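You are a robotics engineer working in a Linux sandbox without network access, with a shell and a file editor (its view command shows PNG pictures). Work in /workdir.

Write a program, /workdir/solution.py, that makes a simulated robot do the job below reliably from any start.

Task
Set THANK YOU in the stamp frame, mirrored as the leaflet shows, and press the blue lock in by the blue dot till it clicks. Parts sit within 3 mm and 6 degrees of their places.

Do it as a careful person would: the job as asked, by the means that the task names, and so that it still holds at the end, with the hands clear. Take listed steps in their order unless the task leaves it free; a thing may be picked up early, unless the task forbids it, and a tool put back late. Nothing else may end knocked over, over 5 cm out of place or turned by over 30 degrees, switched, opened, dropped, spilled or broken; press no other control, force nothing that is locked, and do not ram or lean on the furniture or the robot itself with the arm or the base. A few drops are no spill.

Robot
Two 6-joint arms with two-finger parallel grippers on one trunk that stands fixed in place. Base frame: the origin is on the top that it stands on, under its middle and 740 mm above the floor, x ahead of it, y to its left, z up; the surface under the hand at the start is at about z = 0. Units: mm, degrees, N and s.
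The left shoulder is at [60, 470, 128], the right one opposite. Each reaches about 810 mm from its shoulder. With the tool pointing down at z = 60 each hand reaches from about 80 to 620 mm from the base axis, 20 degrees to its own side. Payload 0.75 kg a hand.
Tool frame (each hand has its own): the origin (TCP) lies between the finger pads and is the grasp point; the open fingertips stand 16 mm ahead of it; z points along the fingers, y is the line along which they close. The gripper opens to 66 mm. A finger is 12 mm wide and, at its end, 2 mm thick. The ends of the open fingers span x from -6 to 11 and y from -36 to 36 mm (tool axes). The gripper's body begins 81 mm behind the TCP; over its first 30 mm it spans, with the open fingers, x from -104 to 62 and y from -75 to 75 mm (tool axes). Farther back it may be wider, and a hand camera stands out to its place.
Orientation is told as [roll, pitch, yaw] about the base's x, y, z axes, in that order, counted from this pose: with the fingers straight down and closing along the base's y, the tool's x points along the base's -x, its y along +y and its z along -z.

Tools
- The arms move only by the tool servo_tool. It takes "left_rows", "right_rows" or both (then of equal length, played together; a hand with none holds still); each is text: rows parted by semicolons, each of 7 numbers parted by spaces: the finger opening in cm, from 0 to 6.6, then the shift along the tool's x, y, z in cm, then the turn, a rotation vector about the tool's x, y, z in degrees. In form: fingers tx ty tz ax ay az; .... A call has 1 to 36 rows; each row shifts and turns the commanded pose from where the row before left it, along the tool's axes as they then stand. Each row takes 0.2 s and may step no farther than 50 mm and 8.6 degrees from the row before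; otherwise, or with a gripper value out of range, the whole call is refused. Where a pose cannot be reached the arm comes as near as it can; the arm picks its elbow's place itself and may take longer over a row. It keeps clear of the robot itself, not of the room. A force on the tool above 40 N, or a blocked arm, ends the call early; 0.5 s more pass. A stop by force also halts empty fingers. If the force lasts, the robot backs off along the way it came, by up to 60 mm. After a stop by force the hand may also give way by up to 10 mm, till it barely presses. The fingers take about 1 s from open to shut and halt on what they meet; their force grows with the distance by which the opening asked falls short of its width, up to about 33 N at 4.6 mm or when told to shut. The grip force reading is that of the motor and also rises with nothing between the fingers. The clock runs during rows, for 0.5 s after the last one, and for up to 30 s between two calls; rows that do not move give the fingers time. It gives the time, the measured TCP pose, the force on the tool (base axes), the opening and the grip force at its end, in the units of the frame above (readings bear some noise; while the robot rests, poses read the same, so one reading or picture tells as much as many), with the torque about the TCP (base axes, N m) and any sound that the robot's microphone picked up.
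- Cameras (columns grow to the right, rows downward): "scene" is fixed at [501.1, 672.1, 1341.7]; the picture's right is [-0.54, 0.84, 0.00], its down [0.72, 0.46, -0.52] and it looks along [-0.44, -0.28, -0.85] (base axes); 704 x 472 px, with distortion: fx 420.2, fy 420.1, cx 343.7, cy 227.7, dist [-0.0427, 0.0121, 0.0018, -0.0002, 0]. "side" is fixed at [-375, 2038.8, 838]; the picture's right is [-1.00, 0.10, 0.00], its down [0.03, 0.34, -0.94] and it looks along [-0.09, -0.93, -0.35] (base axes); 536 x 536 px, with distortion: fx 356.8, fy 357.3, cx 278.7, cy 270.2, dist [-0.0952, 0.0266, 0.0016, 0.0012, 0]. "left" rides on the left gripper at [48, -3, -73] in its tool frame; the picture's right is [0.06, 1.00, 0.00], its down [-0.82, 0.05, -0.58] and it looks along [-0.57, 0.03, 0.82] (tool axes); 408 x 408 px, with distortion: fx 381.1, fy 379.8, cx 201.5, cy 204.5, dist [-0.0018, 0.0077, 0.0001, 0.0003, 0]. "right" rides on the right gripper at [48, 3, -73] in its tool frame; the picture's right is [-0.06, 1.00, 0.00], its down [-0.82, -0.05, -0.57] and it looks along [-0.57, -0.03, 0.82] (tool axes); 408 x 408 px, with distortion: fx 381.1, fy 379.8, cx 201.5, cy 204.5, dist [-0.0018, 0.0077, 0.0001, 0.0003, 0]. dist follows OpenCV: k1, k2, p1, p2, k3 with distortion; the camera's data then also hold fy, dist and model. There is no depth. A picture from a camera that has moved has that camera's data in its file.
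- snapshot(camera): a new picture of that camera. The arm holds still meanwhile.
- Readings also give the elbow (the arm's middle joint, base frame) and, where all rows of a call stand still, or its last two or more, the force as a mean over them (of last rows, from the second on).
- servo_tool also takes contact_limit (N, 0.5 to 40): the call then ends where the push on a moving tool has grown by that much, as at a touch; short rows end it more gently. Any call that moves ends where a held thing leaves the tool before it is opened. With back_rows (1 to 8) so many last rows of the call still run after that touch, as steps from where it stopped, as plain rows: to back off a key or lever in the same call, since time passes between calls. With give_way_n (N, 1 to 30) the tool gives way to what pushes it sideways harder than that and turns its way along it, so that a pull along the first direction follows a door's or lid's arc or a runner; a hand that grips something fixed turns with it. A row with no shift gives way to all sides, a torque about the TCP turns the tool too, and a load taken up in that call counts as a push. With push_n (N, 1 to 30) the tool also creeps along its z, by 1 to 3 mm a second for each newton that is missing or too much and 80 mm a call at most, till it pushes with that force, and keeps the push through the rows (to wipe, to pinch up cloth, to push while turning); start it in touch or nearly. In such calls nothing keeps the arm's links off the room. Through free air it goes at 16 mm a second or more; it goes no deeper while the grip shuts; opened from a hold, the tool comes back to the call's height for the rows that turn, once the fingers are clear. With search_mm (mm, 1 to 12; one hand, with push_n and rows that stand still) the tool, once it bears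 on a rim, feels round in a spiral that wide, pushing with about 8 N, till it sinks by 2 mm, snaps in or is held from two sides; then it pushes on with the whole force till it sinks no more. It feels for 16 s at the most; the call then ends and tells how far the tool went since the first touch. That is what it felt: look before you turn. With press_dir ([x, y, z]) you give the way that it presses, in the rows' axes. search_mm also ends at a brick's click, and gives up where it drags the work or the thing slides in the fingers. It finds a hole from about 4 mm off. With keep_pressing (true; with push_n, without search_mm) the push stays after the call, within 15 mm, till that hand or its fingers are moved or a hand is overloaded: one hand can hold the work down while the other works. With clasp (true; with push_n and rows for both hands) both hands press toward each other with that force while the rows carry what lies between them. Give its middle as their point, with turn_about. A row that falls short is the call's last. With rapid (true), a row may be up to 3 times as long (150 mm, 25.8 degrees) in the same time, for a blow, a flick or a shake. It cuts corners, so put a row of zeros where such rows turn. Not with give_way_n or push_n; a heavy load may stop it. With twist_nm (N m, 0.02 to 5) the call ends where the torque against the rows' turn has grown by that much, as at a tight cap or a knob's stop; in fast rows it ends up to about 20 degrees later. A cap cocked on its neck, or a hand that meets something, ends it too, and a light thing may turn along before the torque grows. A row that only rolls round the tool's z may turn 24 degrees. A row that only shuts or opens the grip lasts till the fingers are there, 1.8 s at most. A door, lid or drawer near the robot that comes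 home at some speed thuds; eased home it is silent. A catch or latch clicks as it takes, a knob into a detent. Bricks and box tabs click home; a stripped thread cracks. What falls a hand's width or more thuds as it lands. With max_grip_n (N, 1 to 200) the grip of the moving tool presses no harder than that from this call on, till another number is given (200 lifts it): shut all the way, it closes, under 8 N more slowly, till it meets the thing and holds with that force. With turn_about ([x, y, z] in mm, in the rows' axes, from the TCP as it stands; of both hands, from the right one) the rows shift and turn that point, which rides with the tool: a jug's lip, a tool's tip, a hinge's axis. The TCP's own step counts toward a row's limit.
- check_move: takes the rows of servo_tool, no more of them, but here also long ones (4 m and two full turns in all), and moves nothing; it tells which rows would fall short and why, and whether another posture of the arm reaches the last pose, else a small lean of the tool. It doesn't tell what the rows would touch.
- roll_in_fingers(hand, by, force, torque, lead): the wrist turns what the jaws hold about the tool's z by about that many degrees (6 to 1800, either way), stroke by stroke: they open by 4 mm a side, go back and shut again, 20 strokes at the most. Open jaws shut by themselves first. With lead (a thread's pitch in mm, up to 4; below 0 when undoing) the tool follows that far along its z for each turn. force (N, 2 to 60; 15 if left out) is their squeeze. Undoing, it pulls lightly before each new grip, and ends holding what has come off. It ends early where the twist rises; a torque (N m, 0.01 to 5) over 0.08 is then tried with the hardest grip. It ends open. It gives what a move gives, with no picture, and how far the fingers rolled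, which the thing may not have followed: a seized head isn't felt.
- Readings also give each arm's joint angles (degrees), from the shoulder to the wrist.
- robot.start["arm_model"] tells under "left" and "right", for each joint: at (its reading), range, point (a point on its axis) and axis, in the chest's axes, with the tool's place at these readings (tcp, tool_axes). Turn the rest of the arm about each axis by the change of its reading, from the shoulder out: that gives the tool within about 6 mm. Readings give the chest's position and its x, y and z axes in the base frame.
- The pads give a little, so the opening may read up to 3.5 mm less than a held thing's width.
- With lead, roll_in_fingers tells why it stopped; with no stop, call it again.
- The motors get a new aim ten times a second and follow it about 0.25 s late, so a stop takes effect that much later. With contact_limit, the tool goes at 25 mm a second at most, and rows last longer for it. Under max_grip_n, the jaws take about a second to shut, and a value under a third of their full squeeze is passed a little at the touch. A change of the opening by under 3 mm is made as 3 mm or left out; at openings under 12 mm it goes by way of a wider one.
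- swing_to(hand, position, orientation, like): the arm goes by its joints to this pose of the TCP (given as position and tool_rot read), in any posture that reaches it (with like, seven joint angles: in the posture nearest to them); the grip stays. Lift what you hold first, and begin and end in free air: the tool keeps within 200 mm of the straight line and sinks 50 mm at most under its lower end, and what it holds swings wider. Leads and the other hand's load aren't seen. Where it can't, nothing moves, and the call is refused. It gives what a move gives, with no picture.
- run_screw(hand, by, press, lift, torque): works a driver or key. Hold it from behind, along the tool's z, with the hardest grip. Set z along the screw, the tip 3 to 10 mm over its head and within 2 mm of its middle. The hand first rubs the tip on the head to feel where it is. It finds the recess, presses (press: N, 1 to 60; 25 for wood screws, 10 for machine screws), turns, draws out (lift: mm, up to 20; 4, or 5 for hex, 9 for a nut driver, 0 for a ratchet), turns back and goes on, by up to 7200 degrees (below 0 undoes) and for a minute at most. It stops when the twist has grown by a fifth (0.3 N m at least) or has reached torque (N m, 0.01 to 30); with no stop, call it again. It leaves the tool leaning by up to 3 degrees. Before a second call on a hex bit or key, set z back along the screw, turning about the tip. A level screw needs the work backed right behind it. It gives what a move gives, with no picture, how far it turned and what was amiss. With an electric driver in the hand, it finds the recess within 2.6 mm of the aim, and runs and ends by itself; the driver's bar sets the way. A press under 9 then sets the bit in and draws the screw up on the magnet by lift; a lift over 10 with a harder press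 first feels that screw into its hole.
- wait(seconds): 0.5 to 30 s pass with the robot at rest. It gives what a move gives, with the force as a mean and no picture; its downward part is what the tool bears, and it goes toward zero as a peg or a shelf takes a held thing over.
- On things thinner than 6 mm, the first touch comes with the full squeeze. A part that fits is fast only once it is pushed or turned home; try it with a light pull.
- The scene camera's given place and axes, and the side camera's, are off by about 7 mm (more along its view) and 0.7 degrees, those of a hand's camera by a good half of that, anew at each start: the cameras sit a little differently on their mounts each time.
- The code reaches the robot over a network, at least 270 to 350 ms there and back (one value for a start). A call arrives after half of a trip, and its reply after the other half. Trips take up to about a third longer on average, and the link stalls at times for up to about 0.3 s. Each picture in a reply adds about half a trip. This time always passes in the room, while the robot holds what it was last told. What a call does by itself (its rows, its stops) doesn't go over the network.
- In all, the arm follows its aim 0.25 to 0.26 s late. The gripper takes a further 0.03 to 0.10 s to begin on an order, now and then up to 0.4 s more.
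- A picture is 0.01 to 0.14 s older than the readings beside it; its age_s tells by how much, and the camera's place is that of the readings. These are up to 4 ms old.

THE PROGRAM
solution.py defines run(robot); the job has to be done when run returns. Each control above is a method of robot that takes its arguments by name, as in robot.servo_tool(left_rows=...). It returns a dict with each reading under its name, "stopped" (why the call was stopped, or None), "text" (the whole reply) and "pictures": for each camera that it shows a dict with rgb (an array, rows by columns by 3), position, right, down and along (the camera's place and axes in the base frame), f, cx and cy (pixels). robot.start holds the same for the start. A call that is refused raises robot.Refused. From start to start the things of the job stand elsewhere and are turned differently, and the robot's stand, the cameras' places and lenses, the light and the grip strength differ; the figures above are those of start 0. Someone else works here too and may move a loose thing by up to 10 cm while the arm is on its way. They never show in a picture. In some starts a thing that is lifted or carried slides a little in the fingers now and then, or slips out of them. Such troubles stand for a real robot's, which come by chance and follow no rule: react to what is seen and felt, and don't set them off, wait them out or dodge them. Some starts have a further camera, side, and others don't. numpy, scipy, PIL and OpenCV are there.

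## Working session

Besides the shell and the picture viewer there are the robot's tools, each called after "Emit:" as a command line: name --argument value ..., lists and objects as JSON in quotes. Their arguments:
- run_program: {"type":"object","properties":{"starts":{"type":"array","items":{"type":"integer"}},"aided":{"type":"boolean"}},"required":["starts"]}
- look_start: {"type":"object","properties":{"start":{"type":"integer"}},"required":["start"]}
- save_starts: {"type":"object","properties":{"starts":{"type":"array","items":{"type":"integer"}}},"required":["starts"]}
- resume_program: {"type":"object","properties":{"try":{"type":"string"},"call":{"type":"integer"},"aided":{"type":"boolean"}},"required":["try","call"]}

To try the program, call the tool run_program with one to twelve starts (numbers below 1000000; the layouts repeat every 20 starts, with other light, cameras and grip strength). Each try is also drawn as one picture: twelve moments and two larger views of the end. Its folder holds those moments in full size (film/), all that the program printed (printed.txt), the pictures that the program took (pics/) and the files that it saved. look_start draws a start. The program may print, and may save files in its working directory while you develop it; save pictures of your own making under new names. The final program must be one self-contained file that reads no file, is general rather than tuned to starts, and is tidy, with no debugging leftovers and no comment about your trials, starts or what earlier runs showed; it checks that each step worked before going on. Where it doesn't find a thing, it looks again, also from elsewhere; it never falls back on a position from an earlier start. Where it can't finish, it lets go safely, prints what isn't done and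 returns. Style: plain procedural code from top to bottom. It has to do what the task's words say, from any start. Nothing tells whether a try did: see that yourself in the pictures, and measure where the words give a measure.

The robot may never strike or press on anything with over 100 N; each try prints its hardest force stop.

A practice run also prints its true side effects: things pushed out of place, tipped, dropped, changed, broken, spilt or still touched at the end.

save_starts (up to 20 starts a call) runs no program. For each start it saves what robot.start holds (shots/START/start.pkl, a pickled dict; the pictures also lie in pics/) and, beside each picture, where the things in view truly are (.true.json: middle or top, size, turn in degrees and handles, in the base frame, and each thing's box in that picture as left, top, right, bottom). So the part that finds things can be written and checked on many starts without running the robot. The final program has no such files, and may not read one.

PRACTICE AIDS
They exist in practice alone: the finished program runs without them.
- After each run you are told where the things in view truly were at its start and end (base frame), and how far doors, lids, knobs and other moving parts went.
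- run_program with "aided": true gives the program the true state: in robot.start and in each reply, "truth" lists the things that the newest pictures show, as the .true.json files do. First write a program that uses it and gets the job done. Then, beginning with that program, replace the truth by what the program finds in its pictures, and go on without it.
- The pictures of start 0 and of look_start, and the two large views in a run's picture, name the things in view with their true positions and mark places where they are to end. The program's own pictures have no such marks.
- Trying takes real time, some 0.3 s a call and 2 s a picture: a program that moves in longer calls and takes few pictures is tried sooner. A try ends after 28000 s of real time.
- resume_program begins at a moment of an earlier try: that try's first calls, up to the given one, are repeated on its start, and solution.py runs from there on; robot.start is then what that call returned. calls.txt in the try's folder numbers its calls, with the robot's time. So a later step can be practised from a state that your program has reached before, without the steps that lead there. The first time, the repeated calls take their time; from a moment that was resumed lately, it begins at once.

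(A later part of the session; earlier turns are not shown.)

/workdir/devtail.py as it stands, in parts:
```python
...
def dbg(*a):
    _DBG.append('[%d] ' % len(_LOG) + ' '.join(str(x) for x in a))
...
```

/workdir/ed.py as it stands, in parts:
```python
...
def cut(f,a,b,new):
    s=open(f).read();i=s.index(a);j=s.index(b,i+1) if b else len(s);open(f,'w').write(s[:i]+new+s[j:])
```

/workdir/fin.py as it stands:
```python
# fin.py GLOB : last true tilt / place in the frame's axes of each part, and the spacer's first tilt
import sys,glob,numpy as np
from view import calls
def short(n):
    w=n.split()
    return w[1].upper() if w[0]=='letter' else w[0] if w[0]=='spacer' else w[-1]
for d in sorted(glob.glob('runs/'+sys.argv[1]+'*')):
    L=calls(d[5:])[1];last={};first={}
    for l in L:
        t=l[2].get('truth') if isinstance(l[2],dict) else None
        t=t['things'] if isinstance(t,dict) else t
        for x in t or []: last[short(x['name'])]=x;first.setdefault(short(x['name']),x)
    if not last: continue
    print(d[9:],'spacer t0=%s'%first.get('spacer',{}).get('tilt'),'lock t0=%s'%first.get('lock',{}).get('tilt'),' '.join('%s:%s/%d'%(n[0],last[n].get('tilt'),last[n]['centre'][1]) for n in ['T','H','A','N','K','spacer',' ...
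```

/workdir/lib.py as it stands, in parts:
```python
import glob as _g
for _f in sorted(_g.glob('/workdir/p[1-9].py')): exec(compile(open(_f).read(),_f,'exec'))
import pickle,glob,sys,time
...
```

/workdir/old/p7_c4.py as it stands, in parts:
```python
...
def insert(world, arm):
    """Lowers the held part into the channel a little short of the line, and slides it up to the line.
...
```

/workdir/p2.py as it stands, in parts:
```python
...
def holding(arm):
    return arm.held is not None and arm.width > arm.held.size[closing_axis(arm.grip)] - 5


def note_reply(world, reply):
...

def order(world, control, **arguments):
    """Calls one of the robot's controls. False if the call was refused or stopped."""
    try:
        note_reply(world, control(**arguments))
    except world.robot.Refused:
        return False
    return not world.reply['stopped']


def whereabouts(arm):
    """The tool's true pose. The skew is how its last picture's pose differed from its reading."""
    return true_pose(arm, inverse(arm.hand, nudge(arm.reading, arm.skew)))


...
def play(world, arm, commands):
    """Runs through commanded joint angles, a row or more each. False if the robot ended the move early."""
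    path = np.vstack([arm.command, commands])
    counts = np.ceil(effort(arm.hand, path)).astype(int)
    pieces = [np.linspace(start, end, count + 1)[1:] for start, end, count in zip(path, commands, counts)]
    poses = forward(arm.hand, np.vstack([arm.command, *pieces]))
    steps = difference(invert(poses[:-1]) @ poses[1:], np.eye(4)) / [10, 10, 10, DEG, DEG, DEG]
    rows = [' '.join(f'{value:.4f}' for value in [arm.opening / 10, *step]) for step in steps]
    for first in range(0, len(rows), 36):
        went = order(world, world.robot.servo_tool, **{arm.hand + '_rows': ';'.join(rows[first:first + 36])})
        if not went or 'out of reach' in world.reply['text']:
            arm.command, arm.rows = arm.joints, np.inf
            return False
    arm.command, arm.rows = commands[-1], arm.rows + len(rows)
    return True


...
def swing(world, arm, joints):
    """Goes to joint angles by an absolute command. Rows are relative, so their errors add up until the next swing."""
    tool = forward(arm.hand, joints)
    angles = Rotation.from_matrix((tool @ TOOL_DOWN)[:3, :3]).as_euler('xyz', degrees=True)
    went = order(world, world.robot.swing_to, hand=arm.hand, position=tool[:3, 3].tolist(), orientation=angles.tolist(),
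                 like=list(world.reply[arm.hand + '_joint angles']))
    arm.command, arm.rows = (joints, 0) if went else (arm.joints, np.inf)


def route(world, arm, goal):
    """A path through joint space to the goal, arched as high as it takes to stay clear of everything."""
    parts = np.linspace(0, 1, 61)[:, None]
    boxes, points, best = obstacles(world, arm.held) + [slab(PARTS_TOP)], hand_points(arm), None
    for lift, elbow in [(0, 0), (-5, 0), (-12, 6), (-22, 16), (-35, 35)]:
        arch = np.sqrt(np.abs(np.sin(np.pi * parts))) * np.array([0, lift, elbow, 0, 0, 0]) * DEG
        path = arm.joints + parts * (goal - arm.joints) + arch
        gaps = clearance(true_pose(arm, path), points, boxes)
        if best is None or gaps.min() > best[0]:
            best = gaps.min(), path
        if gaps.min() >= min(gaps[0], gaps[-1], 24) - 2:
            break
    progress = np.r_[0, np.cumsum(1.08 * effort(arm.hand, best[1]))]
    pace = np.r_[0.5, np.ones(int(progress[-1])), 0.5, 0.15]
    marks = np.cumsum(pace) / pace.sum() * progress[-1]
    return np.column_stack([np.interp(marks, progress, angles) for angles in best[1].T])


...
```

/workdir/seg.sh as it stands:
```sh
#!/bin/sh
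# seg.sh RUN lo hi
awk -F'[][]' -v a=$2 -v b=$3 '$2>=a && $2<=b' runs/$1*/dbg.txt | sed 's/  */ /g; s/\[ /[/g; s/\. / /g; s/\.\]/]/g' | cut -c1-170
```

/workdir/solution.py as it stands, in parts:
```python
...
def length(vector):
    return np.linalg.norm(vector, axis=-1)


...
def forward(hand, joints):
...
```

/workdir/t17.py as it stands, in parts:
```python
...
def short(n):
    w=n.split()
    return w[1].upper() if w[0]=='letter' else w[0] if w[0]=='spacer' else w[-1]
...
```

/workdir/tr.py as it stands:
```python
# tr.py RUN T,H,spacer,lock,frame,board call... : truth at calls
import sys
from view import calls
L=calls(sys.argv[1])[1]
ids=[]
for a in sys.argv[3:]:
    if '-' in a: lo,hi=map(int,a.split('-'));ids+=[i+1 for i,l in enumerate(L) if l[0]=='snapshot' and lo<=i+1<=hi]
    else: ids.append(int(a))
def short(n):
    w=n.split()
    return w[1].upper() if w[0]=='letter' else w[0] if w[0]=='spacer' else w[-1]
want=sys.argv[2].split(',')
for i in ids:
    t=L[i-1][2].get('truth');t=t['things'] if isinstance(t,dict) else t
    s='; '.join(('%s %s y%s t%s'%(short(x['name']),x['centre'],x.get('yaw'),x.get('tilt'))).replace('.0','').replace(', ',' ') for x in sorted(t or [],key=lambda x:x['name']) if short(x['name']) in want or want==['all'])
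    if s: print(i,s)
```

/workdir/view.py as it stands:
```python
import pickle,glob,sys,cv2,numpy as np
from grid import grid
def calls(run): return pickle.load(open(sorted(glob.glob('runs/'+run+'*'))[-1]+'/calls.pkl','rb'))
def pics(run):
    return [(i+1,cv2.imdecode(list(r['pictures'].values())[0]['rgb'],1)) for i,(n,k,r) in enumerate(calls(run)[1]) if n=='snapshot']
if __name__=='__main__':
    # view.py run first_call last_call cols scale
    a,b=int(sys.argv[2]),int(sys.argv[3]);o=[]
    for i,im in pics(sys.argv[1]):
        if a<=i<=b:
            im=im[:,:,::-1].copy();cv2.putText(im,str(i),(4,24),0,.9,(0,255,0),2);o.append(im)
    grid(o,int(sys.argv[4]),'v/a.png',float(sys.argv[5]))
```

```bash
cd /workdir && cat > /tmp/e.py <<'EOF'
import sys; sys.path.insert(0,'/workdir')
from ed import *
cut('p2.py',"def order(","def whereabouts",'''def send(world, arm, control, **arguments):
    """Calls one of the robot's controls. False if the move was refused, or ended early and reset the command."""
    try:
        note_reply(world, control(**arguments))
    except world.robot.Refused:
        arm.rows = np.inf
        return False
    if world.reply['stopped'] or 'out of reach' in world.reply['text']:
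        arm.command, arm.rows = arm.joints, np.inf
        return False
    return True


''')
cut('p2.py',"        went = order(world, world.robot.servo_tool","    arm.command, arm.rows = commands[-1]","""        if not send(world, arm, world.robot.servo_tool, **{arm.hand + '_rows': ';'.join(rows[first:first + 36])}):
            return False
""")
cut('p2.py',"    went = order(world, world.robot.swing_to","def route","""    if send(world, arm, world.robot.swing_to, hand=arm.hand, position=tool[:3, 3].tolist(), orientation=angles.tolist(),
            like=list(world.reply[arm.hand + '_joint angles'])):
        arm.command, arm.rows = joints, 0


""")
EOF
python /tmp/e.py; cat > devdrop.py <<'EOF'

# ======== practice only: lose the load on the way, to exercise the recovery
_R = np.random.default_rng(int(_time.time() * 1000) % 2 ** 31 + _os.getpid())
_DROPS = []
_drive = drive
def drive(world, arm, path):
    if arm.held is not None and holding(arm) and len(path) > 3 and len(_DROPS) < 4 and length(forward(arm.hand, path[-1])[:2, 3] - arm.reading[:2, 3]) > 40 \
            and _R.random() < 0.28:
        k = max(1, int(len(path) * _R.uniform(0.2, 1.1)))
        _drive(world, arm, path[:k])
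        _DROPS.append(arm.held.name); dbg('  DROP', arm.held.name, (whereabouts(arm) @ arm.grip)[:3, 3].round(0))
        world.robot.servo_tool(**{arm.hand + '_rows': '%.2f 0 0 0 0 0 0' % (arm.width / 10 + 0.8)})
        note_reply(world, world.robot.servo_tool(**{arm.hand + '_rows': '0 0 0 0 0 0 0'}))
        arm.rows = np.inf
        return False
    return _drive(world, arm, path)
EOF
cat > build.sh <<'EOF'
#!/bin/sh
# build.sh [final|drop]
if [ "$1" = final ]; then cat p[1-9].py > solution.py; elif [ "$1" = drop ]; then cat p[1-9].py devtail.py devhooks.py devdrop.py > solution.py; else cat p[1-9].py devtail.py devhooks.py > solution.py; fi
python -m py_compile solution.py
EOF
./build.sh drop; cat brief.sh; cat dlib.py | head -20; python t25.py 019_start115:203 && python rep.py 019_start115 193 && echo ok
```

```text
#!/bin/sh
# brief.sh RUN : one line per work step
awk '/SURVEY/{next} /WORK/{if(l)print l; l=$0; sub(/WORK /,"",l); next} /ENTER/{l=l" E:"$NF} /PICK FAILED/{l=l" PICKFAIL"} /NONE/{l=l" NONE"} /PUT/{l=l" PUT"$NF} /STOPPED/{l=l" STOP"} /SEARCH/{l=l" SEARCH"} /EXAMINED/{l=l" EXAM"} /PRESS/{l=l" PRESS"} /heard/{l=l" "$NF} /HANGS/{l=l" HANGS"} /RELEASED/{l=l" c"$4} /REFUSED/{l=l" REFUSED"} /out of reach/{l=l" REACH"} END{print l}' runs/$1*/dbg.txt | sed 's/  */ /g; s/\[ /[/g'
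from lib import *
RUNS={1:'009_start1',**{s:'010_start%d'%s for s in (22,24,26,27,31,34,35,36,37,39)}}
def load(s):
    w=pickle.load(open(f'data/w_{s}.pkl','rb'));st,L=calls(RUNS[s]);out=[]
    for i,(n,k,r) in enumerate(L):
        if n=='snapshot': out.append((i+1,r))
    return w,out
def mkview(w,r):
    h,p=shot(r);v=make_view(w.arms[h=='right'],p,r.get(h+'_gripper_width',66));read_colours(v);v.rgb=p['rgb'];return v
def truth(r):
    t=r['truth'];t=t['things'] if isinstance(t,dict) else t;o={}
    for x in t:
        n=x['name']
        if n.startswith('letter'): o[n[7].upper()]=x
        elif n.startswith('spacer'): o['spacer']=x
        elif n=='type lock': o['lock']=x
    return o
def draw(im,v,t,col=(0,255,0),k=1):
    c=project(v,carry(t.pose,CORNERS*t.size))*k+(k-1)/2;eye=carry(invert(t.pose),v.camera[None,:3,3])[0]
    for i in range(8):
019_start115:203 0.53(307 px; 0 1 -0deg) 0.60(270 px; -6 -8 -0deg) 0.55(310 px; -1 3 2deg) 0.73(262 px; -9 -6 -5deg)
ok
```

Emit:
run_program --starts '[135,120,121,124,125,128,129,133]' --aided true

```text
start 135: the program ran to its end; ended at 2672 s after 1138 calls; force stops 0; side effects: none; picture: runs/020_start135/film.png
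truly, at the start (base frame, mm): letter u block middle [472.0, 74.0, 29.0], turned 53.0 degrees; letter o block middle [512.0, -87.0, 17.0], turned 180.0 degrees; letter y block middle [370.0, -226.0, 29.0], turned 12.0 degrees; spacer block middle [513.0, -9.0, 19.0], turned 96.0 degrees; letter k block middle [218.0, -99.0, 29.0], turned 0.0 degrees; letter n block middle [299.0, 257.0, 29.0], turned -171.0 degrees; letter a block middle [465.0, 165.0, 29.0], turned -80.0 degrees; letter h block middle [430.0, 114.0, 29.0], turned 92.0 degrees; letter t block middle [385.0, 241.0, 29.0], turned -36.0 degrees; type lock middle [452.0, -21.0, 20.0], turned 168.0 degrees; letter e block middle [360.0, 180.0, 29.0], turned -82.0 degrees; letter l block middle [360.0, -120.0, 29.0], turned -82.0 degrees; stamp frame middle [280.0, 30.0, 25.0], turned -90.0 degrees; type board middle [355.0, 30.0, 10.0], turned -90.0 degrees; letter w block middle [435.0, -85.0, 29.0], turned -86.0 degrees; leaflet middle [625.0, 30.0, 133.0], turned -90.0 degrees
truly, at the end (base frame, mm): letter u block middle [472.0, 74.0, 29.0], turned 53.0 degrees; letter o block middle [512.0, -87.0, 17.0], turned 180.0 degrees; letter y block middle [370.0, -226.0, 29.0], turned 12.0 degrees; spacer block middle [513.0, -12.0, 19.0], turned 96.0 degrees; letter k block middle [218.0, -99.0, 29.0], turned 0.0 degrees; letter n block middle [299.0, 257.0, 29.0], turned -171.0 degrees; letter a block middle [465.0, 165.0, 29.0], turned -80.0 degrees; letter h block middle [430.0, 114.0, 29.0], turned 92.0 degrees; letter t block middle [27.0, -123.0, 9.0], turned -8.0 degrees; type lock middle [452.0, -21.0, 20.0], turned 168.0 degrees; yellow tea towel middle [363.0, -392.0, 8.0], its own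 corners [[211.0, -347.0, 1.0], [213.0, -478.0, 1.0], [258.0, -437.0, 6.0], [424.0, -284.0, 1.0]], 35% lying open; letter e block middle [360.0, 180.0, 29.0], turned -82.0 degrees; orange t-shirt middle [131.0, 728.0, 32.0], its own corners (two of the hem, then the upper outer ends) [[136.0, 649.0, 1.0], [127.0, 721.0, 1.0], [229.0, 777.0, 1.0], [54.0, 673.0, 1.0]], the middle of its top edge [153.0, 812.0, 5.0], 20% lying open; letter l block middle [360.0, -120.0, 29.0], turned -82.0 degrees; letter w block middle [435.0, -85.0, 29.0], turned -86.0 degrees
Not done: not set: T, H, A, N, K, spacer, Y, O, U, lock
calls 1138 pics 480 cpu 459

start 120: the program ran to its end; ended at 930 s after 450 calls; force stops 0; side effects: none; picture: runs/020_start120/film.png
truly, at the start (base frame, mm): letter u block middle [494.0, 59.0, 29.0], turned -6.0 degrees; letter o block middle [428.0, -172.0, 29.0], turned -119.0 degrees; letter y block middle [361.0, -197.0, 29.0], turned -13.0 degrees; spacer block middle [445.0, 99.0, 26.0], turned 57.0 degrees; letter k block middle [191.0, -207.0, 17.0], turned -16.0 degrees; letter n block middle [346.0, 259.0, 29.0], turned 82.0 degrees; letter a block middle [409.0, 53.0, 29.0], turned -164.0 degrees; letter h block middle [435.0, 145.0, 29.0], turned -82.0 degrees; letter t block middle [485.0, -15.0, 29.0], turned 173.0 degrees; type lock middle [421.0, -30.0, 20.0], turned 109.0 degrees; letter l block middle [360.0, -120.0, 29.0], turned -82.0 degrees; stamp frame middle [280.0, 30.0, 25.0], turned -90.0 degrees; type board middle [355.0, 30.0, 10.0], turned -90.0 degrees; letter e block middle [360.0, 180.0, 29.0], turned -82.0 degrees; letter w block middle [435.0, -85.0, 29.0], turned -86.0 degrees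; leaflet middle [628.0, 17.0, 133.0], turned -91.0 degrees
truly, at the end (base frame, mm): letter u block middle [282.0, 101.0, 41.0], turned -90.0 degrees; letter o block middle [282.0, 78.0, 41.0], turned 90.0 degrees; letter y block middle [281.0, 54.0, 41.0], turned -90.0 degrees; letter k block middle [281.0, 21.0, 41.0], turned -90.0 degrees; letter a block middle [281.0, -23.0, 41.0], turned -90.0 degrees; letter h block middle [281.0, -45.0, 41.0], turned -90.0 degrees; letter t block middle [281.0, -64.0, 41.0], turned -90.0 degrees; type lock middle [282.0, 121.0, 39.0], turned -90.0 degrees; yellow tea towel middle [363.0, -392.0, 8.0], its own corners [[211.0, -347.0, 1.0], [213.0, -478.0, 1.0], [258.0, -437.0, 6.0], [424.0, -284.0, 1.0]], 35% lying open; letter e block middle [360.0, 180.0, 29.0], turned -82.0 degrees; orange t-shirt middle [131.0, 728.0, 32.0], its own corners (two of the hem, then the upper outer ends) [[136.0, 649.0, 1.0], [127.0, 721.0, 1.0], [229.0, 777.0, 1.0], [54.0, 673.0, 1.0]], the middle of its top edge [153.0, 812.0, 5.0], 20% lying open; letter l block middle [360.0, -120.0, 29.0], turned -82.0 degrees; letter w block middle [435.0, -85.0, 29.0], turned -86.0 degrees
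THANK YOU is set and the lock has clicked.
calls 450 pics 148 cpu 143

start 121: the program ran to its end; ended at 1000 s after 476 calls; force stops 0; side effects: none; picture: runs/020_start121/film.png
truly, at the start (base frame, mm): letter u block middle [383.0, 224.0, 29.0], turned -175.0 degrees; letter o block middle [446.0, -190.0, 29.0], turned 15.0 degrees; letter y block middle [492.0, -1.0, 29.0], turned 155.0 degrees; spacer block middle [362.0, 29.0, 26.0], turned 95.0 degrees; letter k block middle [203.0, -79.0, 17.0], turned -8.0 degrees; letter n block middle [285.0, 293.0, 29.0], turned 28.0 degrees; letter a block middle [418.0, 134.0, 29.0], turned 23.0 degrees; letter h block middle [446.0, 187.0, 29.0], turned -34.0 degrees; letter t block middle [494.0, 100.0, 29.0], turned 12.0 degrees; type lock middle [456.0, 46.0, 20.0], turned 22.0 degrees; letter l block middle [360.0, -120.0, 29.0], turned -82.0 degrees; letter e block middle [360.0, 180.0, 29.0], turned -82.0 degrees; letter w block middle [435.0, -85.0, 29.0], turned -86.0 degrees; stamp frame middle [280.0, 30.0, 25.0], turned -90.0 degrees; type board middle [355.0, 30.0, 10.0], turned -90.0 degrees; leaflet middle [625.0, 30.0, 133.0], turned -90.0 degrees
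truly, at the end (base frame, mm): letter u block middle [283.0, 100.0, 41.0], turned -91.0 degrees; letter o block middle [282.0, 77.0, 41.0], turned 89.0 degrees; letter y block middle [282.0, 53.0, 41.0], turned -90.0 degrees; spacer block middle [282.0, 36.0, 38.0], turned -91.0 degrees; letter k block middle [282.0, 20.0, 41.0], turned -91.0 degrees; letter n block middle [281.0, 0.0, 41.0], turned 89.0 degrees; letter a block middle [281.0, -23.0, 41.0], turned -90.0 degrees; letter h block middle [281.0, -45.0, 41.0], turned -90.0 degrees; letter t block middle [281.0, -64.0, 41.0], turned -90.0 degrees; type lock middle [283.0, 120.0, 39.0], turned 89.0 degrees; yellow tea towel middle [363.0, -392.0, 8.0], its own corners [[211.0, -347.0, 1.0], [213.0, -478.0, 1.0], [258.0, -437.0, 6.0], [424.0, -284.0, 1.0]], 35% lying open; letter e block middle [360.0, 179.0, 29.0], turned -82.0 degrees; orange t-shirt middle [131.0, 728.0, 32.0], its own corners (two of the hem, then the upper outer ends) [[136.0, 649.0, 1.0], [127.0, 721.0, 1.0], [229.0, 777.0, 1.0], [54.0, 673.0, 1.0]], the middle of its top edge [153.0, 812.0, 5.0], 20% lying open; letter l block middle [360.0, -121.0, 29.0], turned -82.0 degrees; letter w block middle [435.0, -86.0, 29.0], turned -86.0 degrees
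THANK YOU is set and the lock has clicked.
calls 476 pics 159 cpu 147

start 124: the program ran to its end; ended at 1242 s after 551 calls; force stops 0; side effects: none; picture: runs/020_start124/film.png
truly, at the start (base frame, mm): letter u block middle [419.0, -14.0, 29.0], turned -40.0 degrees; letter o block middle [429.0, -293.0, 16.0], turned 16.0 degrees; letter y block middle [461.0, -136.0, 29.0], turned 118.0 degrees; spacer block middle [374.0, -237.0, 26.0], turned -87.0 degrees; letter k block middle [195.0, -142.0, 17.0], turned 15.0 degrees; letter n block middle [169.0, 36.0, 14.0], turned -131.0 degrees; letter a block middle [406.0, 148.0, 29.0], turned 140.0 degrees; letter h block middle [482.0, 6.0, 29.0], turned -39.0 degrees; letter t block middle [351.0, -27.0, 29.0], turned 28.0 degrees; type lock middle [414.0, 49.0, 20.0], turned -96.0 degrees; letter e block middle [360.0, 180.0, 29.0], turned -82.0 degrees; stamp frame middle [280.0, 30.0, 25.0], turned -90.0 degrees; type board middle [355.0, 30.0, 10.0], turned -90.0 degrees; letter l block middle [360.0, -120.0, 29.0], turned -82.0 degrees; letter w block middle [435.0, -85.0, 29.0], turned -86.0 degrees; leaflet middle [621.0, 47.0, 133.0], turned -91.0 degrees
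truly, at the end (base frame, mm): letter u block middle [282.0, 101.0, 41.0], turned -90.0 degrees; letter o block middle [282.0, 78.0, 41.0], turned -90.0 degrees; letter y block middle [282.0, 54.0, 41.0], turned -90.0 degrees; spacer block middle [282.0, 36.0, 38.0], turned 90.0 degrees; letter k block middle [282.0, 21.0, 41.0], turned -90.0 degrees; letter n block middle [282.0, 0.0, 41.0], turned 90.0 degrees; letter a block middle [282.0, -23.0, 41.0], turned -90.0 degrees; letter h block middle [282.0, -45.0, 41.0], turned -90.0 degrees; letter t block middle [282.0, -64.0, 41.0], turned -90.0 degrees; type lock middle [282.0, 121.0, 39.0], turned -90.0 degrees; yellow tea towel middle [363.0, -392.0, 8.0], its own corners [[211.0, -347.0, 1.0], [213.0, -478.0, 1.0], [258.0, -437.0, 6.0], [424.0, -284.0, 1.0]], 35% lying open; letter e block middle [360.0, 180.0, 29.0], turned -82.0 degrees; orange t-shirt middle [131.0, 728.0, 32.0], its own corners (two of the hem, then the upper outer ends) [[135.0, 649.0, 1.0], [127.0, 721.0, 1.0], [229.0, 777.0, 1.0], [54.0, 673.0, 1.0]], the middle of its top edge [153.0, 812.0, 5.0], 20% lying open; letter l block middle [360.0, -120.0, 29.0], turned -82.0 degrees; letter w block middle [435.0, -85.0, 29.0], turned -86.0 degrees
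THANK YOU is set and the lock has clicked.
calls 551 pics 187 cpu 161

start 125: the program ran to its end; ended at 1097 s after 520 calls; force stops 0; side effects: none; picture: runs/020_start125/film.png
truly, at the start (base frame, mm): letter u block middle [367.0, 235.0, 29.0], turned 93.0 degrees; letter o block middle [452.0, 51.0, 29.0], turned 38.0 degrees; letter y block middle [458.0, -136.0, 29.0], turned -5.0 degrees; spacer block middle [487.0, 196.0, 26.0], turned 144.0 degrees; letter k block middle [192.0, -115.0, 17.0], turned -164.0 degrees; letter n block middle [349.0, 90.0, 29.0], turned 167.0 degrees; letter a block middle [461.0, -180.0, 29.0], turned -168.0 degrees; letter h block middle [403.0, 86.0, 29.0], turned 70.0 degrees; letter t block middle [476.0, 151.0, 29.0], turned 180.0 degrees; type lock middle [433.0, -10.0, 20.0], turned 113.0 degrees; letter e block middle [360.0, 180.0, 29.0], turned -82.0 degrees; stamp frame middle [280.0, 30.0, 25.0], turned -90.0 degrees; type board middle [355.0, 30.0, 10.0], turned -90.0 degrees; letter l block middle [360.0, -120.0, 29.0], turned -82.0 degrees; letter w block middle [435.0, -85.0, 29.0], turned -86.0 degrees; leaflet middle [632.0, 108.0, 133.0], turned -90.0 degrees
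truly, at the end (base frame, mm): letter u block middle [283.0, 100.0, 41.0], turned -91.0 degrees; letter o block middle [282.0, 77.0, 41.0], turned 89.0 degrees; letter y block middle [282.0, 53.0, 41.0], turned -91.0 degrees; spacer block middle [282.0, 35.0, 38.0], turned -91.0 degrees; letter k block middle [282.0, 20.0, 41.0], turned -91.0 degrees; letter n block middle [281.0, -1.0, 41.0], turned 89.0 degrees; letter a block middle [281.0, -24.0, 41.0], turned -91.0 degrees; letter h block middle [281.0, -46.0, 41.0], turned 89.0 degrees; letter t block middle [281.0, -65.0, 41.0], turned -91.0 degrees; type lock middle [283.0, 120.0, 39.0], turned 89.0 degrees; yellow tea towel middle [363.0, -392.0, 8.0], its own corners [[211.0, -347.0, 1.0], [213.0, -478.0, 1.0], [258.0, -437.0, 6.0], [424.0, -284.0, 1.0]], 35% lying open; letter e block middle [360.0, 179.0, 29.0], turned -82.0 degrees; orange t-shirt middle [131.0, 728.0, 32.0], its own corners (two of the hem, then the upper outer ends) [[136.0, 649.0, 1.0], [127.0, 721.0, 1.0], [229.0, 777.0, 1.0], [54.0, 673.0, 1.0]], the middle of its top edge [153.0, 812.0, 5.0], 20% lying open; letter l block middle [360.0, -121.0, 29.0], turned -82.0 degrees; letter w block middle [441.0, -86.0, 29.0], turned -84.0 degrees
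THANK YOU is set and the lock has clicked.
calls 520 pics 170 cpu 164

start 128: the program ran to its end; ended at 1008 s after 473 calls; force stops 0; side effects: none; picture: runs/020_start128/film.png
truly, at the start (base frame, mm): letter u block middle [355.0, 245.0, 29.0], turned -86.0 degrees; letter o block middle [467.0, 57.0, 29.0], turned 98.0 degrees; letter y block middle [385.0, -211.0, 29.0], turned -52.0 degrees; spacer block middle [425.0, 140.0, 26.0], turned 97.0 degrees; letter k block middle [196.0, -103.0, 17.0], turned 37.0 degrees; letter n block middle [296.0, 290.0, 29.0], turned -28.0 degrees; letter a block middle [471.0, 11.0, 29.0], turned -30.0 degrees; letter h block middle [420.0, -135.0, 29.0], turned -146.0 degrees; letter t block middle [406.0, 95.0, 29.0], turned 70.0 degrees; type lock middle [404.0, -1.0, 20.0], turned 78.0 degrees; letter e block middle [360.0, 180.0, 29.0], turned -82.0 degrees; stamp frame middle [280.0, 30.0, 25.0], turned -90.0 degrees; type board middle [355.0, 30.0, 10.0], turned -90.0 degrees; letter l block middle [360.0, -120.0, 29.0], turned -82.0 degrees; letter w block middle [435.0, -85.0, 29.0], turned -86.0 degrees; leaflet middle [629.0, 59.0, 133.0], turned -88.0 degrees
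truly, at the end (base frame, mm): letter u block middle [280.0, 100.0, 41.0], turned -90.0 degrees; letter o block middle [280.0, 77.0, 41.0], turned -90.0 degrees; letter y block middle [280.0, 53.0, 41.0], turned -90.0 degrees; spacer block middle [280.0, 35.0, 38.0], turned 90.0 degrees; letter k block middle [280.0, 20.0, 41.0], turned -90.0 degrees; letter n block middle [280.0, -1.0, 41.0], turned -90.0 degrees; letter a block middle [280.0, -24.0, 41.0], turned -90.0 degrees; letter h block middle [280.0, -46.0, 41.0], turned -90.0 degrees; letter t block middle [279.0, -65.0, 41.0], turned -90.0 degrees; type lock middle [280.0, 120.0, 39.0], turned -90.0 degrees; yellow tea towel middle [363.0, -392.0, 8.0], its own corners [[211.0, -347.0, 1.0], [213.0, -478.0, 1.0], [258.0, -437.0, 6.0], [424.0, -284.0, 1.0]], 35% lying open; letter e block middle [363.0, 179.0, 29.0], turned -85.0 degrees; orange t-shirt middle [131.0, 728.0, 32.0], its own corners (two of the hem, then the upper outer ends) [[136.0, 649.0, 1.0], [127.0, 721.0, 1.0], [229.0, 777.0, 1.0], [54.0, 673.0, 1.0]], the middle of its top edge [153.0, 812.0, 5.0], 20% lying open; letter l block middle [361.0, -121.0, 29.0], turned -82.0 degrees; letter w block middle [436.0, -86.0, 29.0], turned -86.0 degrees
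THANK YOU is set and the lock has clicked.
calls 473 pics 155 cpu 149

start 129: the program ran to its end; ended at 625 s after 295 calls; force stops 0; side effects: none; picture: runs/020_start129/film.png
truly, at the start (base frame, mm): letter u block middle [450.0, 31.0, 29.0], turned -83.0 degrees; letter o block middle [409.0, -187.0, 29.0], turned -58.0 degrees; letter y block middle [490.0, 83.0, 29.0], turned -20.0 degrees; spacer block middle [388.0, 129.0, 26.0], turned 80.0 degrees; letter k block middle [247.0, -219.0, 29.0], turned -96.0 degrees; letter n block middle [283.0, 212.0, 29.0], turned 108.0 degrees; letter a block middle [471.0, -134.0, 29.0], turned 27.0 degrees; letter h block middle [477.0, -25.0, 29.0], turned -80.0 degrees; letter t block middle [390.0, 58.0, 29.0], turned -30.0 degrees; type lock middle [423.0, -46.0, 20.0], turned -93.0 degrees; letter e block middle [360.0, 180.0, 29.0], turned -82.0 degrees; stamp frame middle [280.0, 30.0, 25.0], turned -90.0 degrees; type board middle [355.0, 30.0, 10.0], turned -90.0 degrees; letter l block middle [360.0, -120.0, 29.0], turned -82.0 degrees; letter w block middle [435.0, -85.0, 29.0], turned -86.0 degrees; leaflet middle [623.0, 49.0, 133.0], turned -91.0 degrees
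truly, at the end (base frame, mm): letter u block middle [282.0, 100.0, 41.0], turned -91.0 degrees; letter o block middle [281.0, 77.0, 41.0], turned 89.0 degrees; letter y block middle [281.0, 53.0, 41.0], turned -91.0 degrees; spacer block middle [281.0, 36.0, 38.0], turned -91.0 degrees; letter k block middle [281.0, 20.0, 41.0], turned -91.0 degrees; letter n block middle [281.0, 0.0, 41.0], turned -91.0 degrees; letter a block middle [280.0, -23.0, 41.0], turned -91.0 degrees; letter h block middle [281.0, -45.0, 41.0], turned 89.0 degrees; letter t block middle [280.0, -64.0, 41.0], turned -91.0 degrees; type lock middle [282.0, 120.0, 39.0], turned -91.0 degrees; yellow tea towel middle [363.0, -392.0, 8.0], its own corners [[211.0, -347.0, 1.0], [213.0, -478.0, 1.0], [258.0, -437.0, 6.0], [424.0, -284.0, 1.0]], 35% lying open; letter e block middle [360.0, 179.0, 29.0], turned -82.0 degrees; orange t-shirt middle [131.0, 728.0, 32.0], its own corners (two of the hem, then the upper outer ends) [[136.0, 649.0, 1.0], [127.0, 721.0, 1.0], [229.0, 777.0, 1.0], [54.0, 673.0, 1.0]], the middle of its top edge [153.0, 812.0, 5.0], 20% lying open; letter l block middle [360.0, -121.0, 29.0], turned -82.0 degrees; letter w block middle [435.0, -86.0, 29.0], turned -86.0 degrees
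THANK YOU is set and the lock has clicked.
calls 295 pics 99 cpu 92

start 133: the program ran to its end; ended at 912 s after 430 calls; force stops 0; side effects: none; picture: runs/020_start133/film.png
truly, at the start (base frame, mm): letter u block middle [355.0, 245.0, 29.0], turned -86.0 degrees; letter o block middle [432.0, -208.0, 29.0], turned -95.0 degrees; letter y block middle [486.0, 49.0, 29.0], turned 89.0 degrees; spacer block middle [363.0, 38.0, 26.0], turned -166.0 degrees; letter k block middle [276.0, -217.0, 29.0], turned 130.0 degrees; letter n block middle [350.0, 129.0, 29.0], turned -168.0 degrees; letter a block middle [458.0, -132.0, 29.0], turned -5.0 degrees; letter h block middle [487.0, 129.0, 29.0], turned 106.0 degrees; letter t block middle [440.0, 130.0, 29.0], turned 166.0 degrees; type lock middle [392.0, 82.0, 20.0], turned -118.0 degrees; letter l block middle [360.0, -120.0, 29.0], turned -82.0 degrees; letter w block middle [435.0, -85.0, 29.0], turned -86.0 degrees; letter e block middle [360.0, 180.0, 29.0], turned -82.0 degrees; stamp frame middle [280.0, 30.0, 25.0], turned -90.0 degrees; type board middle [355.0, 30.0, 10.0], turned -90.0 degrees; yellow tea towel middle [363.0, -392.0, 8.0], its own corners [[211.0, -347.0, 1.0], [213.0, -478.0, 1.0], [258.0, -437.0, 6.0], [424.0, -284.0, 1.0]], 35% lying open
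truly, at the end (base frame, mm): letter u block middle [282.0, 101.0, 41.0], turned -91.0 degrees; letter o block middle [281.0, 78.0, 41.0], turned -91.0 degrees; letter y block middle [281.0, 54.0, 41.0], turned -91.0 degrees; spacer block middle [281.0, 37.0, 38.0], turned 89.0 degrees; letter k block middle [280.0, 21.0, 41.0], turned -91.0 degrees; letter n block middle [280.0, 1.0, 41.0], turned 89.0 degrees; letter a block middle [279.0, -22.0, 41.0], turned -91.0 degrees; letter h block middle [279.0, -44.0, 41.0], turned 89.0 degrees; letter t block middle [279.0, -63.0, 41.0], turned -91.0 degrees; type lock middle [282.0, 121.0, 39.0], turned 89.0 degrees; yellow tea towel middle [363.0, -392.0, 8.0], its own corners [[211.0, -347.0, 1.0], [213.0, -478.0, 1.0], [258.0, -437.0, 6.0], [424.0, -284.0, 1.0]], 35% lying open; letter e block middle [360.0, 180.0, 29.0], turned -82.0 degrees; orange t-shirt middle [131.0, 728.0, 32.0], its own corners (two of the hem, then the upper outer ends) [[136.0, 649.0, 1.0], [127.0, 721.0, 1.0], [229.0, 777.0, 1.0], [54.0, 673.0, 1.0]], the middle of its top edge [153.0, 812.0, 5.0], 20% lying open; letter l block middle [360.0, -120.0, 29.0], turned -82.0 degrees; letter w block middle [435.0, -85.0, 29.0], turned -86.0 degrees
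THANK YOU is set and the lock has clicked.
calls 430 pics 145 cpu 137
```

```bash
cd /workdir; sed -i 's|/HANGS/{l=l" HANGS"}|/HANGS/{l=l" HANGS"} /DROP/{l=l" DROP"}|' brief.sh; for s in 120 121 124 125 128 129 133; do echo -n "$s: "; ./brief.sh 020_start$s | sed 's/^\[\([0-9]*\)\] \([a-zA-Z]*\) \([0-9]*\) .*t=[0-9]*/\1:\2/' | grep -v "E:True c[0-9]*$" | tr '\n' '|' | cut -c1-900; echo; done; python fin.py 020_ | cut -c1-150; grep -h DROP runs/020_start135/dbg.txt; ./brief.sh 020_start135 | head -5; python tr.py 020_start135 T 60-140
```

```text
120: 107:A DROP c2|123:A SEARCH|142:N DROP c3|159:N PUT0.0 c3|234:spacer|257:O DROP c7|273:O SEARCH|275:O EXAM|280:O PUT0.0 c7|296:O DROP c7|347:lock PUT0.0 c9|381:lock PRESS|390:lock PUT1.0 c9|405:lock PUT0.0 c9|440:lock PRESS snap']|

121: 108:A DROP c2|125:A SEARCH|127:A PUT0.0 c2|162:N DROP c3|179:N SEARCH|181:N DROP c3|197:N SEARCH|199:N EXAM|205:N PUT0.0 c3|240:K DROP c4|257:K SEARCH|282:K|301:spacer|359:lock PUT1.0 c9|374:lock PUT0.0 c9|407:lock PRESS|417:lock PUT1.0 c9|432:lock PUT0.0 c9|465:lock PRESS snap']|

124: 122:N EXAM|129:N PUT1.0 c3|149:N PUT0.0 c3|186:K DROP c4|204:K EXAM PUT1.0 c4|230:K EXAM|235:K SEARCH|275:spacer|297:O PUT0.0 c7|354:lock DROP c9|372:lock PUT1.0 c9|397:lock PUT0.0 c9|414:lock PUT1.0 c9|429:lock PUT0.0 c9|448:lock SEARCH|541:lock PRESS snap']|

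125: 71:T DROP c0|88:T SEARCH|90:T EXAM|95:T PUT1.0 c0|111:T PUT0.0 c0|150:H DROP c1|166:H PUT1.0 c1|181:H EXAM|187:H PUT0.0 c1|221:A PICKFAIL|225:A EXAM|246:N DROP c3|263:N PICKFAIL|321:spacer|381:lock DROP c9|401:lock SEARCH|403:lock PUT1.0 c9|420:lock PUT0.0 c9|453:lock PRESS|462:lock PUT1.0 c9|478:lock PUT0.0 c9|511:lock PRESS snap']|

128: 87:H DROP c1|138:N DROP c3|155:N EXAM|161:N PUT0.0 c3|195:K DROP c4|212:K SEARCH|214:K EXAM|218:K PUT0.0 c4|253:spacer DROP c5|269:spacer SEARCH|271:spacer PUT0.0 c5|366:lock PUT0.0 c9|404:lock PRESS|414:lock PUT1.0 c9|430:lock PUT0.0 c9|464:lock PRESS snap']|

129: 188:spacer|212:O DROP c7|229:O|250:lock DROP c9|267:lock SEARCH|286:lock PRESS snap']|

133: 68:T PICKFAIL|71:T SEARCH|74:T EXAM|140:N DROP c3|157:N PICKFAIL|221:spacer|224:spacer|226:Y DROP c6|245:Y SEARCH|247:Y EXAM|251:Y DROP c6|267:Y EXAM|275:Y DROP c6|294:Y SEARCH|296:Y EXAM|300:Y PUT1.0 c6|315:Y PUT0.0 c6|388:lock PUT0.0 c9|421:lock PRESS snap']|

start120 spacer t0=0 lock t0=90 T:0/-64 H:0/-45 A:0/-23 N:0/0 K:0/21 s:0/36 Y:0/54 O:0/78 U:0/101 l:0/121
start121 spacer t0=0 lock t0=90 T:0/-64 H:0/-45 A:0/-23 N:0/0 K:0/20 s:0/36 Y:0/53 O:0/77 U:0/100 l:0/120
start124 spacer t0=0 lock t0=90 T:0/-64 H:0/-45 A:0/-23 N:0/0 K:0/21 s:0/36 Y:0/54 O:0/78 U:0/101 l:0/121
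start125 spacer t0=0 lock t0=90 T:0/-65 H:0/-46 A:0/-24 N:0/-1 K:0/20 s:0/35 Y:0/53 O:0/77 U:0/100 l:0/120
start128 spacer t0=0 lock t0=90 T:0/-65 H:0/-46 A:0/-24 N:0/-1 K:0/20 s:180/35 Y:0/53 O:0/77 U:0/100 l:0/120
start129 spacer t0=0 lock t0=90 T:0/-64 H:0/-45 A:0/-23 N:0/0 K:0/20 s:0/36 Y:0/53 O:0/77 U:0/100 l:0/120
start133 spacer t0=0 lock t0=90 T:0/-63 H:0/-44 A:0/-22 N:0/1 K:0/21 s:0/37 Y:0/54 O:0/78 U:0/101 l:0/121
start135 spacer t0=67 lock t0=90 T:90/-123 H:0/114 A:0/165 N:0/257 K:0/-99 s:65/-12 Y:0/-226 O:74/-87 U:0/74 l:90/-21
[77]   DROP T [290. -52.  85.]
[67] T 0 T[391.7 239.1 28.3] ln0 s0.79 t=166 DROP c0
[84] T 1 None t=196 EXAM PICKFAIL
[101] T 2 None t=247 SEARCH
[169] T 3 None t=404 SEARCH
[238] T 4 None t=566 SEARCH
61 T [385 241 29] y-36 t0
63 T [385 241 29] y-36 t0
65 T [385 241 29] y-36 t0
67 T [385 241 29] y-36 t0
69 T [385 241 29] y-36 t0
71 T [385 241 29] y-36 t0
75 T [388 241 89] y-35 t1
82 T [27 -123 9] y-8 t90
84 T [27 -123 9] y-8 t90
87 T [27 -123 9] y-8 t90
89 T [27 -123 9] y-8 t90
91 T [27 -123 9] y-8 t90
94 T [27 -123 9] y-8 t90
98 T [27 -123 9] y-8 t90
100 T [27 -123 9] y-8 t90
103 T [27 -123 9] y-8 t90
105 T [27 -123 9] y-8 t90
107 T [27 -123 9] y-8 t90
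109 T [27 -123 9] y-8 t90
111 T [27 -123 9] y-8 t90
113 T [27 -123 9] y-8 t90
115 T [27 -123 9] y-8 t90
117 T [27 -123 9] y-8 t90
120 T [27 -123 9] y-8 t90
122 T [27 -123 9] y-8 t90
124 T [27 -123 9] y-8 t90
126 T [27 -123 9] y-8 t90
128 T [27 -123 9] y-8 t90
130 T [27 -123 9] y-8 t90
132 T [27 -123 9] y-8 t90
135 T [27 -123 9] y-8 t90
138 T [27 -123 9] y-8 t90
```

```bash
cd /workdir && cat > t30.py <<'EOF'
# t30.py GLOB : where dropped parts came to rest
from rep import *
from t17 import short
import re
for d in sorted(glob.glob('runs/'+sys.argv[1]+'*')):
    L=calls(d[5:])[1];o=[]
    for m in re.finditer(r'\[(\d+)\] +DROP (\w+) \[(.*)\]',open(d+'/dbg.txt').read()):
        i,n,p=int(m[1]),m[2],np.array(m[3].split(),float)
        for l in L[i+2:]:
            T={short(x['name']):x for x in l[2].get('truth',[])} if l[0]=='snapshot' else {}
            if n in T: c=np.array(T[n]['centre']);o.append('%s h%.0f %.0fmm (%.0f,%.0f,%.0f) t%.0f'%(n,p[2],length((c-p)[:2]),*c,T[n]['tilt']));break
    print(d[14:],'; '.join(o))
EOF
python t30.py 020_; ./brief.sh 020_start124 | sed -n '/^\[354/,$p' | cut -c1-150; python tr.py 020_start124 lock 440-520 | awk 'NR%4==1'
```

```text
120 A h89 34mm (345,36,29) t0; N h84 3mm (281,10,45) t54; O h89 66mm (365,77,26) t90; O h84 6mm (283,86,46) t35
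121 A h86 12mm (337,19,29) t0; N h86 10mm (278,32,45) t51; N h88 35mm (426,139,23) t90; K h128 6mm (275,44,44) t66
124 K h84 6mm (281,28,41) t0; lock h117 103mm (508,19,17) t13
125 T h87 32mm (484,116,26) t90; H h84 19mm (260,-36,52) t90; N h85 8mm (301,26,55) t0; lock h124 52mm (400,-7,20) t90
128 H h83 4mm (280,-36,41) t0; N h97 45mm (331,172,23) t90; K h96 27mm (227,-65,26) t90; spacer h81 27mm (380,95,18) t90
129 O h84 6mm (280,82,41) t0; lock h82 6mm (462,213,27) t0
133 N h84 5mm (282,7,50) t14; Y h128 99mm (324,-34,24) t90; Y h81 1mm (448,145,24) t90; Y h100 36mm (375,212,26) t90
135 T h85 272mm (27,-123,9) t90
[354] lock 0 lock[419.1 47.9 20.4] ln0 s0.70 t=787 DROP c9
[372] lock 1 lock[516.2 20.9 14.8] ln42 s0.55 t=824 PUT1.0 c9
[397] lock 2 lock[429.5 70.5 29.4] ln0 s0.91 t=888 PUT0.0 c9
[414] lock 3 lock[451.6 67.9 28.3] ln0 s0.85 t=929 PUT1.0 c9
[429] lock 4 lock[430.2 70.3 27.2] ln0 s0.83 t=960 PUT0.0 c9
[448] lock 5 None t=1005 SEARCH
[519] lock 6 lock[431.9 67.1 26. ] ln0 s0.85 t=1170 E:True c9
[541] lock 7 lock[286. 117.3 39.1] ln0 s0.81 t=1220 PRESS snap']
441 lock [426 70 81] y-21 t1
454 lock [426 68 27] y-21 t0
463 lock [426 68 27] y-21 t0
471 lock [426 68 27] y-21 t0
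480 lock [426 68 27] y-21 t0
491 lock [426 68 27] y-21 t0
500 lock [426 68 27] y-21 t0
513 lock [426 68 27] y-21 t0
```

```bash
cd /workdir && ./seg.sh 020_start124 397 456 | grep -v "glide\|swing" | cut -c1-150; python rep.py 020_start124 414 429 448-460 515-519
```

```text
[397] RELEASED count 9 
[397] WORK lock 2 lock[429.5 70.5 29.4] ln0 s0.91 t=888
[397] grasp lock[429.5 70.5 29.4] ln0 s0.91 left ax0 tilt 53 c0.6 dinf s6.4 off [2.5 0 ]
[398] travel left [-26 50 54 -46 93 107] err [-0 0 0.3 0.3 -0 -0.1] tcp [456 114 65]
[399] frame True [0.3 2.3 -0.6 0.5]
[399] grasp lock[429.9 71.4 29.1] ln0 s0.65 left ax0 tilt 53 c-0.4 dinf s6.4 off [2.5 0 ]
[403] fingers 0 -> 14.8
[405] grip 0.72 change [-0.2 -0.2 -1 -0 -0 0 ] at [2.1 -0.2 -2.4] w 14.8
[406] travel left [-36 29 85 -36 51 -106] err [-0.3 0.1 -0.1 0.6 -0.1 -0.4] tcp [439 78 78]
[407] grip 0.86 change [0.2 0.1 -0.1 0 -0 0 ] at [2.3 -0.1 -2.6] w 14.8
[407] PUT [450 71 26] turns 0.0
[412] fingers 29 -> 28.4
[414] RELEASED count 9 
[414] WORK lock 3 lock[451.6 67.9 28.3] ln0 s0.85 t=929
[414] grasp lock[451.6 67.9 28.3] ln0 s0.85 left ax1 tilt 0 c0.3 d0.6 s6.0 off [2.5 4 ]
[417] travel left [-48 46 46 4 88 130] err [-0 0 -0.2 0.1 -0 0.1] tcp [444 64 85]
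[418] frame True [-0.6 -1.4 0.4 -0.7]
[418] grasp lock[451.9 67.2 27.3] ln0 s0.82 left ax1 tilt 0 c-0.7 d0.6 s6.0 off [2.5 4 ]
[422] fingers 0 -> 27.8
[424] grip 0.68 change [-0.2 -0 -1.1 -0 0 -0 ] at [3.6 -0 0.5] w 27.8
[424] PUT [430 70 26] turns 1.0
[427] fingers 42 -> 41.8
[429] RELEASED count 9 
[429] WORK lock 4 lock[430.2 70.3 27.2] ln0 s0.83 t=960
[429] grasp lock[430.2 70.3 27.2] ln0 s0.83 left ax0 tilt 37 c0.3 dinf s6.8 off [2.5 2 ]
[431] travel left [-34 23 96 -39 48 -99] err [0.1 0.1 -0.2 -0.2 -0 0.3] tcp [421 115 70]
[432] grasp lock[430.4 70.3 27.2] ln0 s0.81 left ax0 tilt 37 c-0.7 dinf s6.8 off [2.5 2 ]
[436] fingers 0 -> 14.8
[438] grip 0.84 change [-0.1 0.1 -0.7 -0 -0 0.1] at [1.2 0.1 1.5] w 14.8
[440] travel left [-31 35 80 -53 68 102] err [0.1 0.1 -0.3 0.5 0.1 -0.3] tcp [421 78 82]
[441] grip 0.79 change [-0 -0.1 -0.1 -0 0 0 ] at [1.2 0 1.4] w 14.8
[441] PUT [430 70 26] turns 0.0
[446] fingers 29 -> 28.7
[448] RELEASED count 9 
[448] WORK lock 5 None t=1005
[448] SEARCH lock
[449] travel left [-53 18 80 20 51 152] err [0.1 0.1 -0.1 -0.4 -0 0.6] tcp [432 57 198]
[451] travel left [-62 19 75 24 57 144] err [0 0 0.2 -0.1 -0.6 0.1] tcp [383 15 214]
[453] travel left [-43 20 73 25 58 143] err [0 -0.3 0.3 0.1 0 -0.4] tcp [515 140 216]
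[455] travel left [-62 26 67 21 47 140] err [0.1 0.3 -0.7 -0.6 0.3 0.2] tcp [393 -51 211]
```

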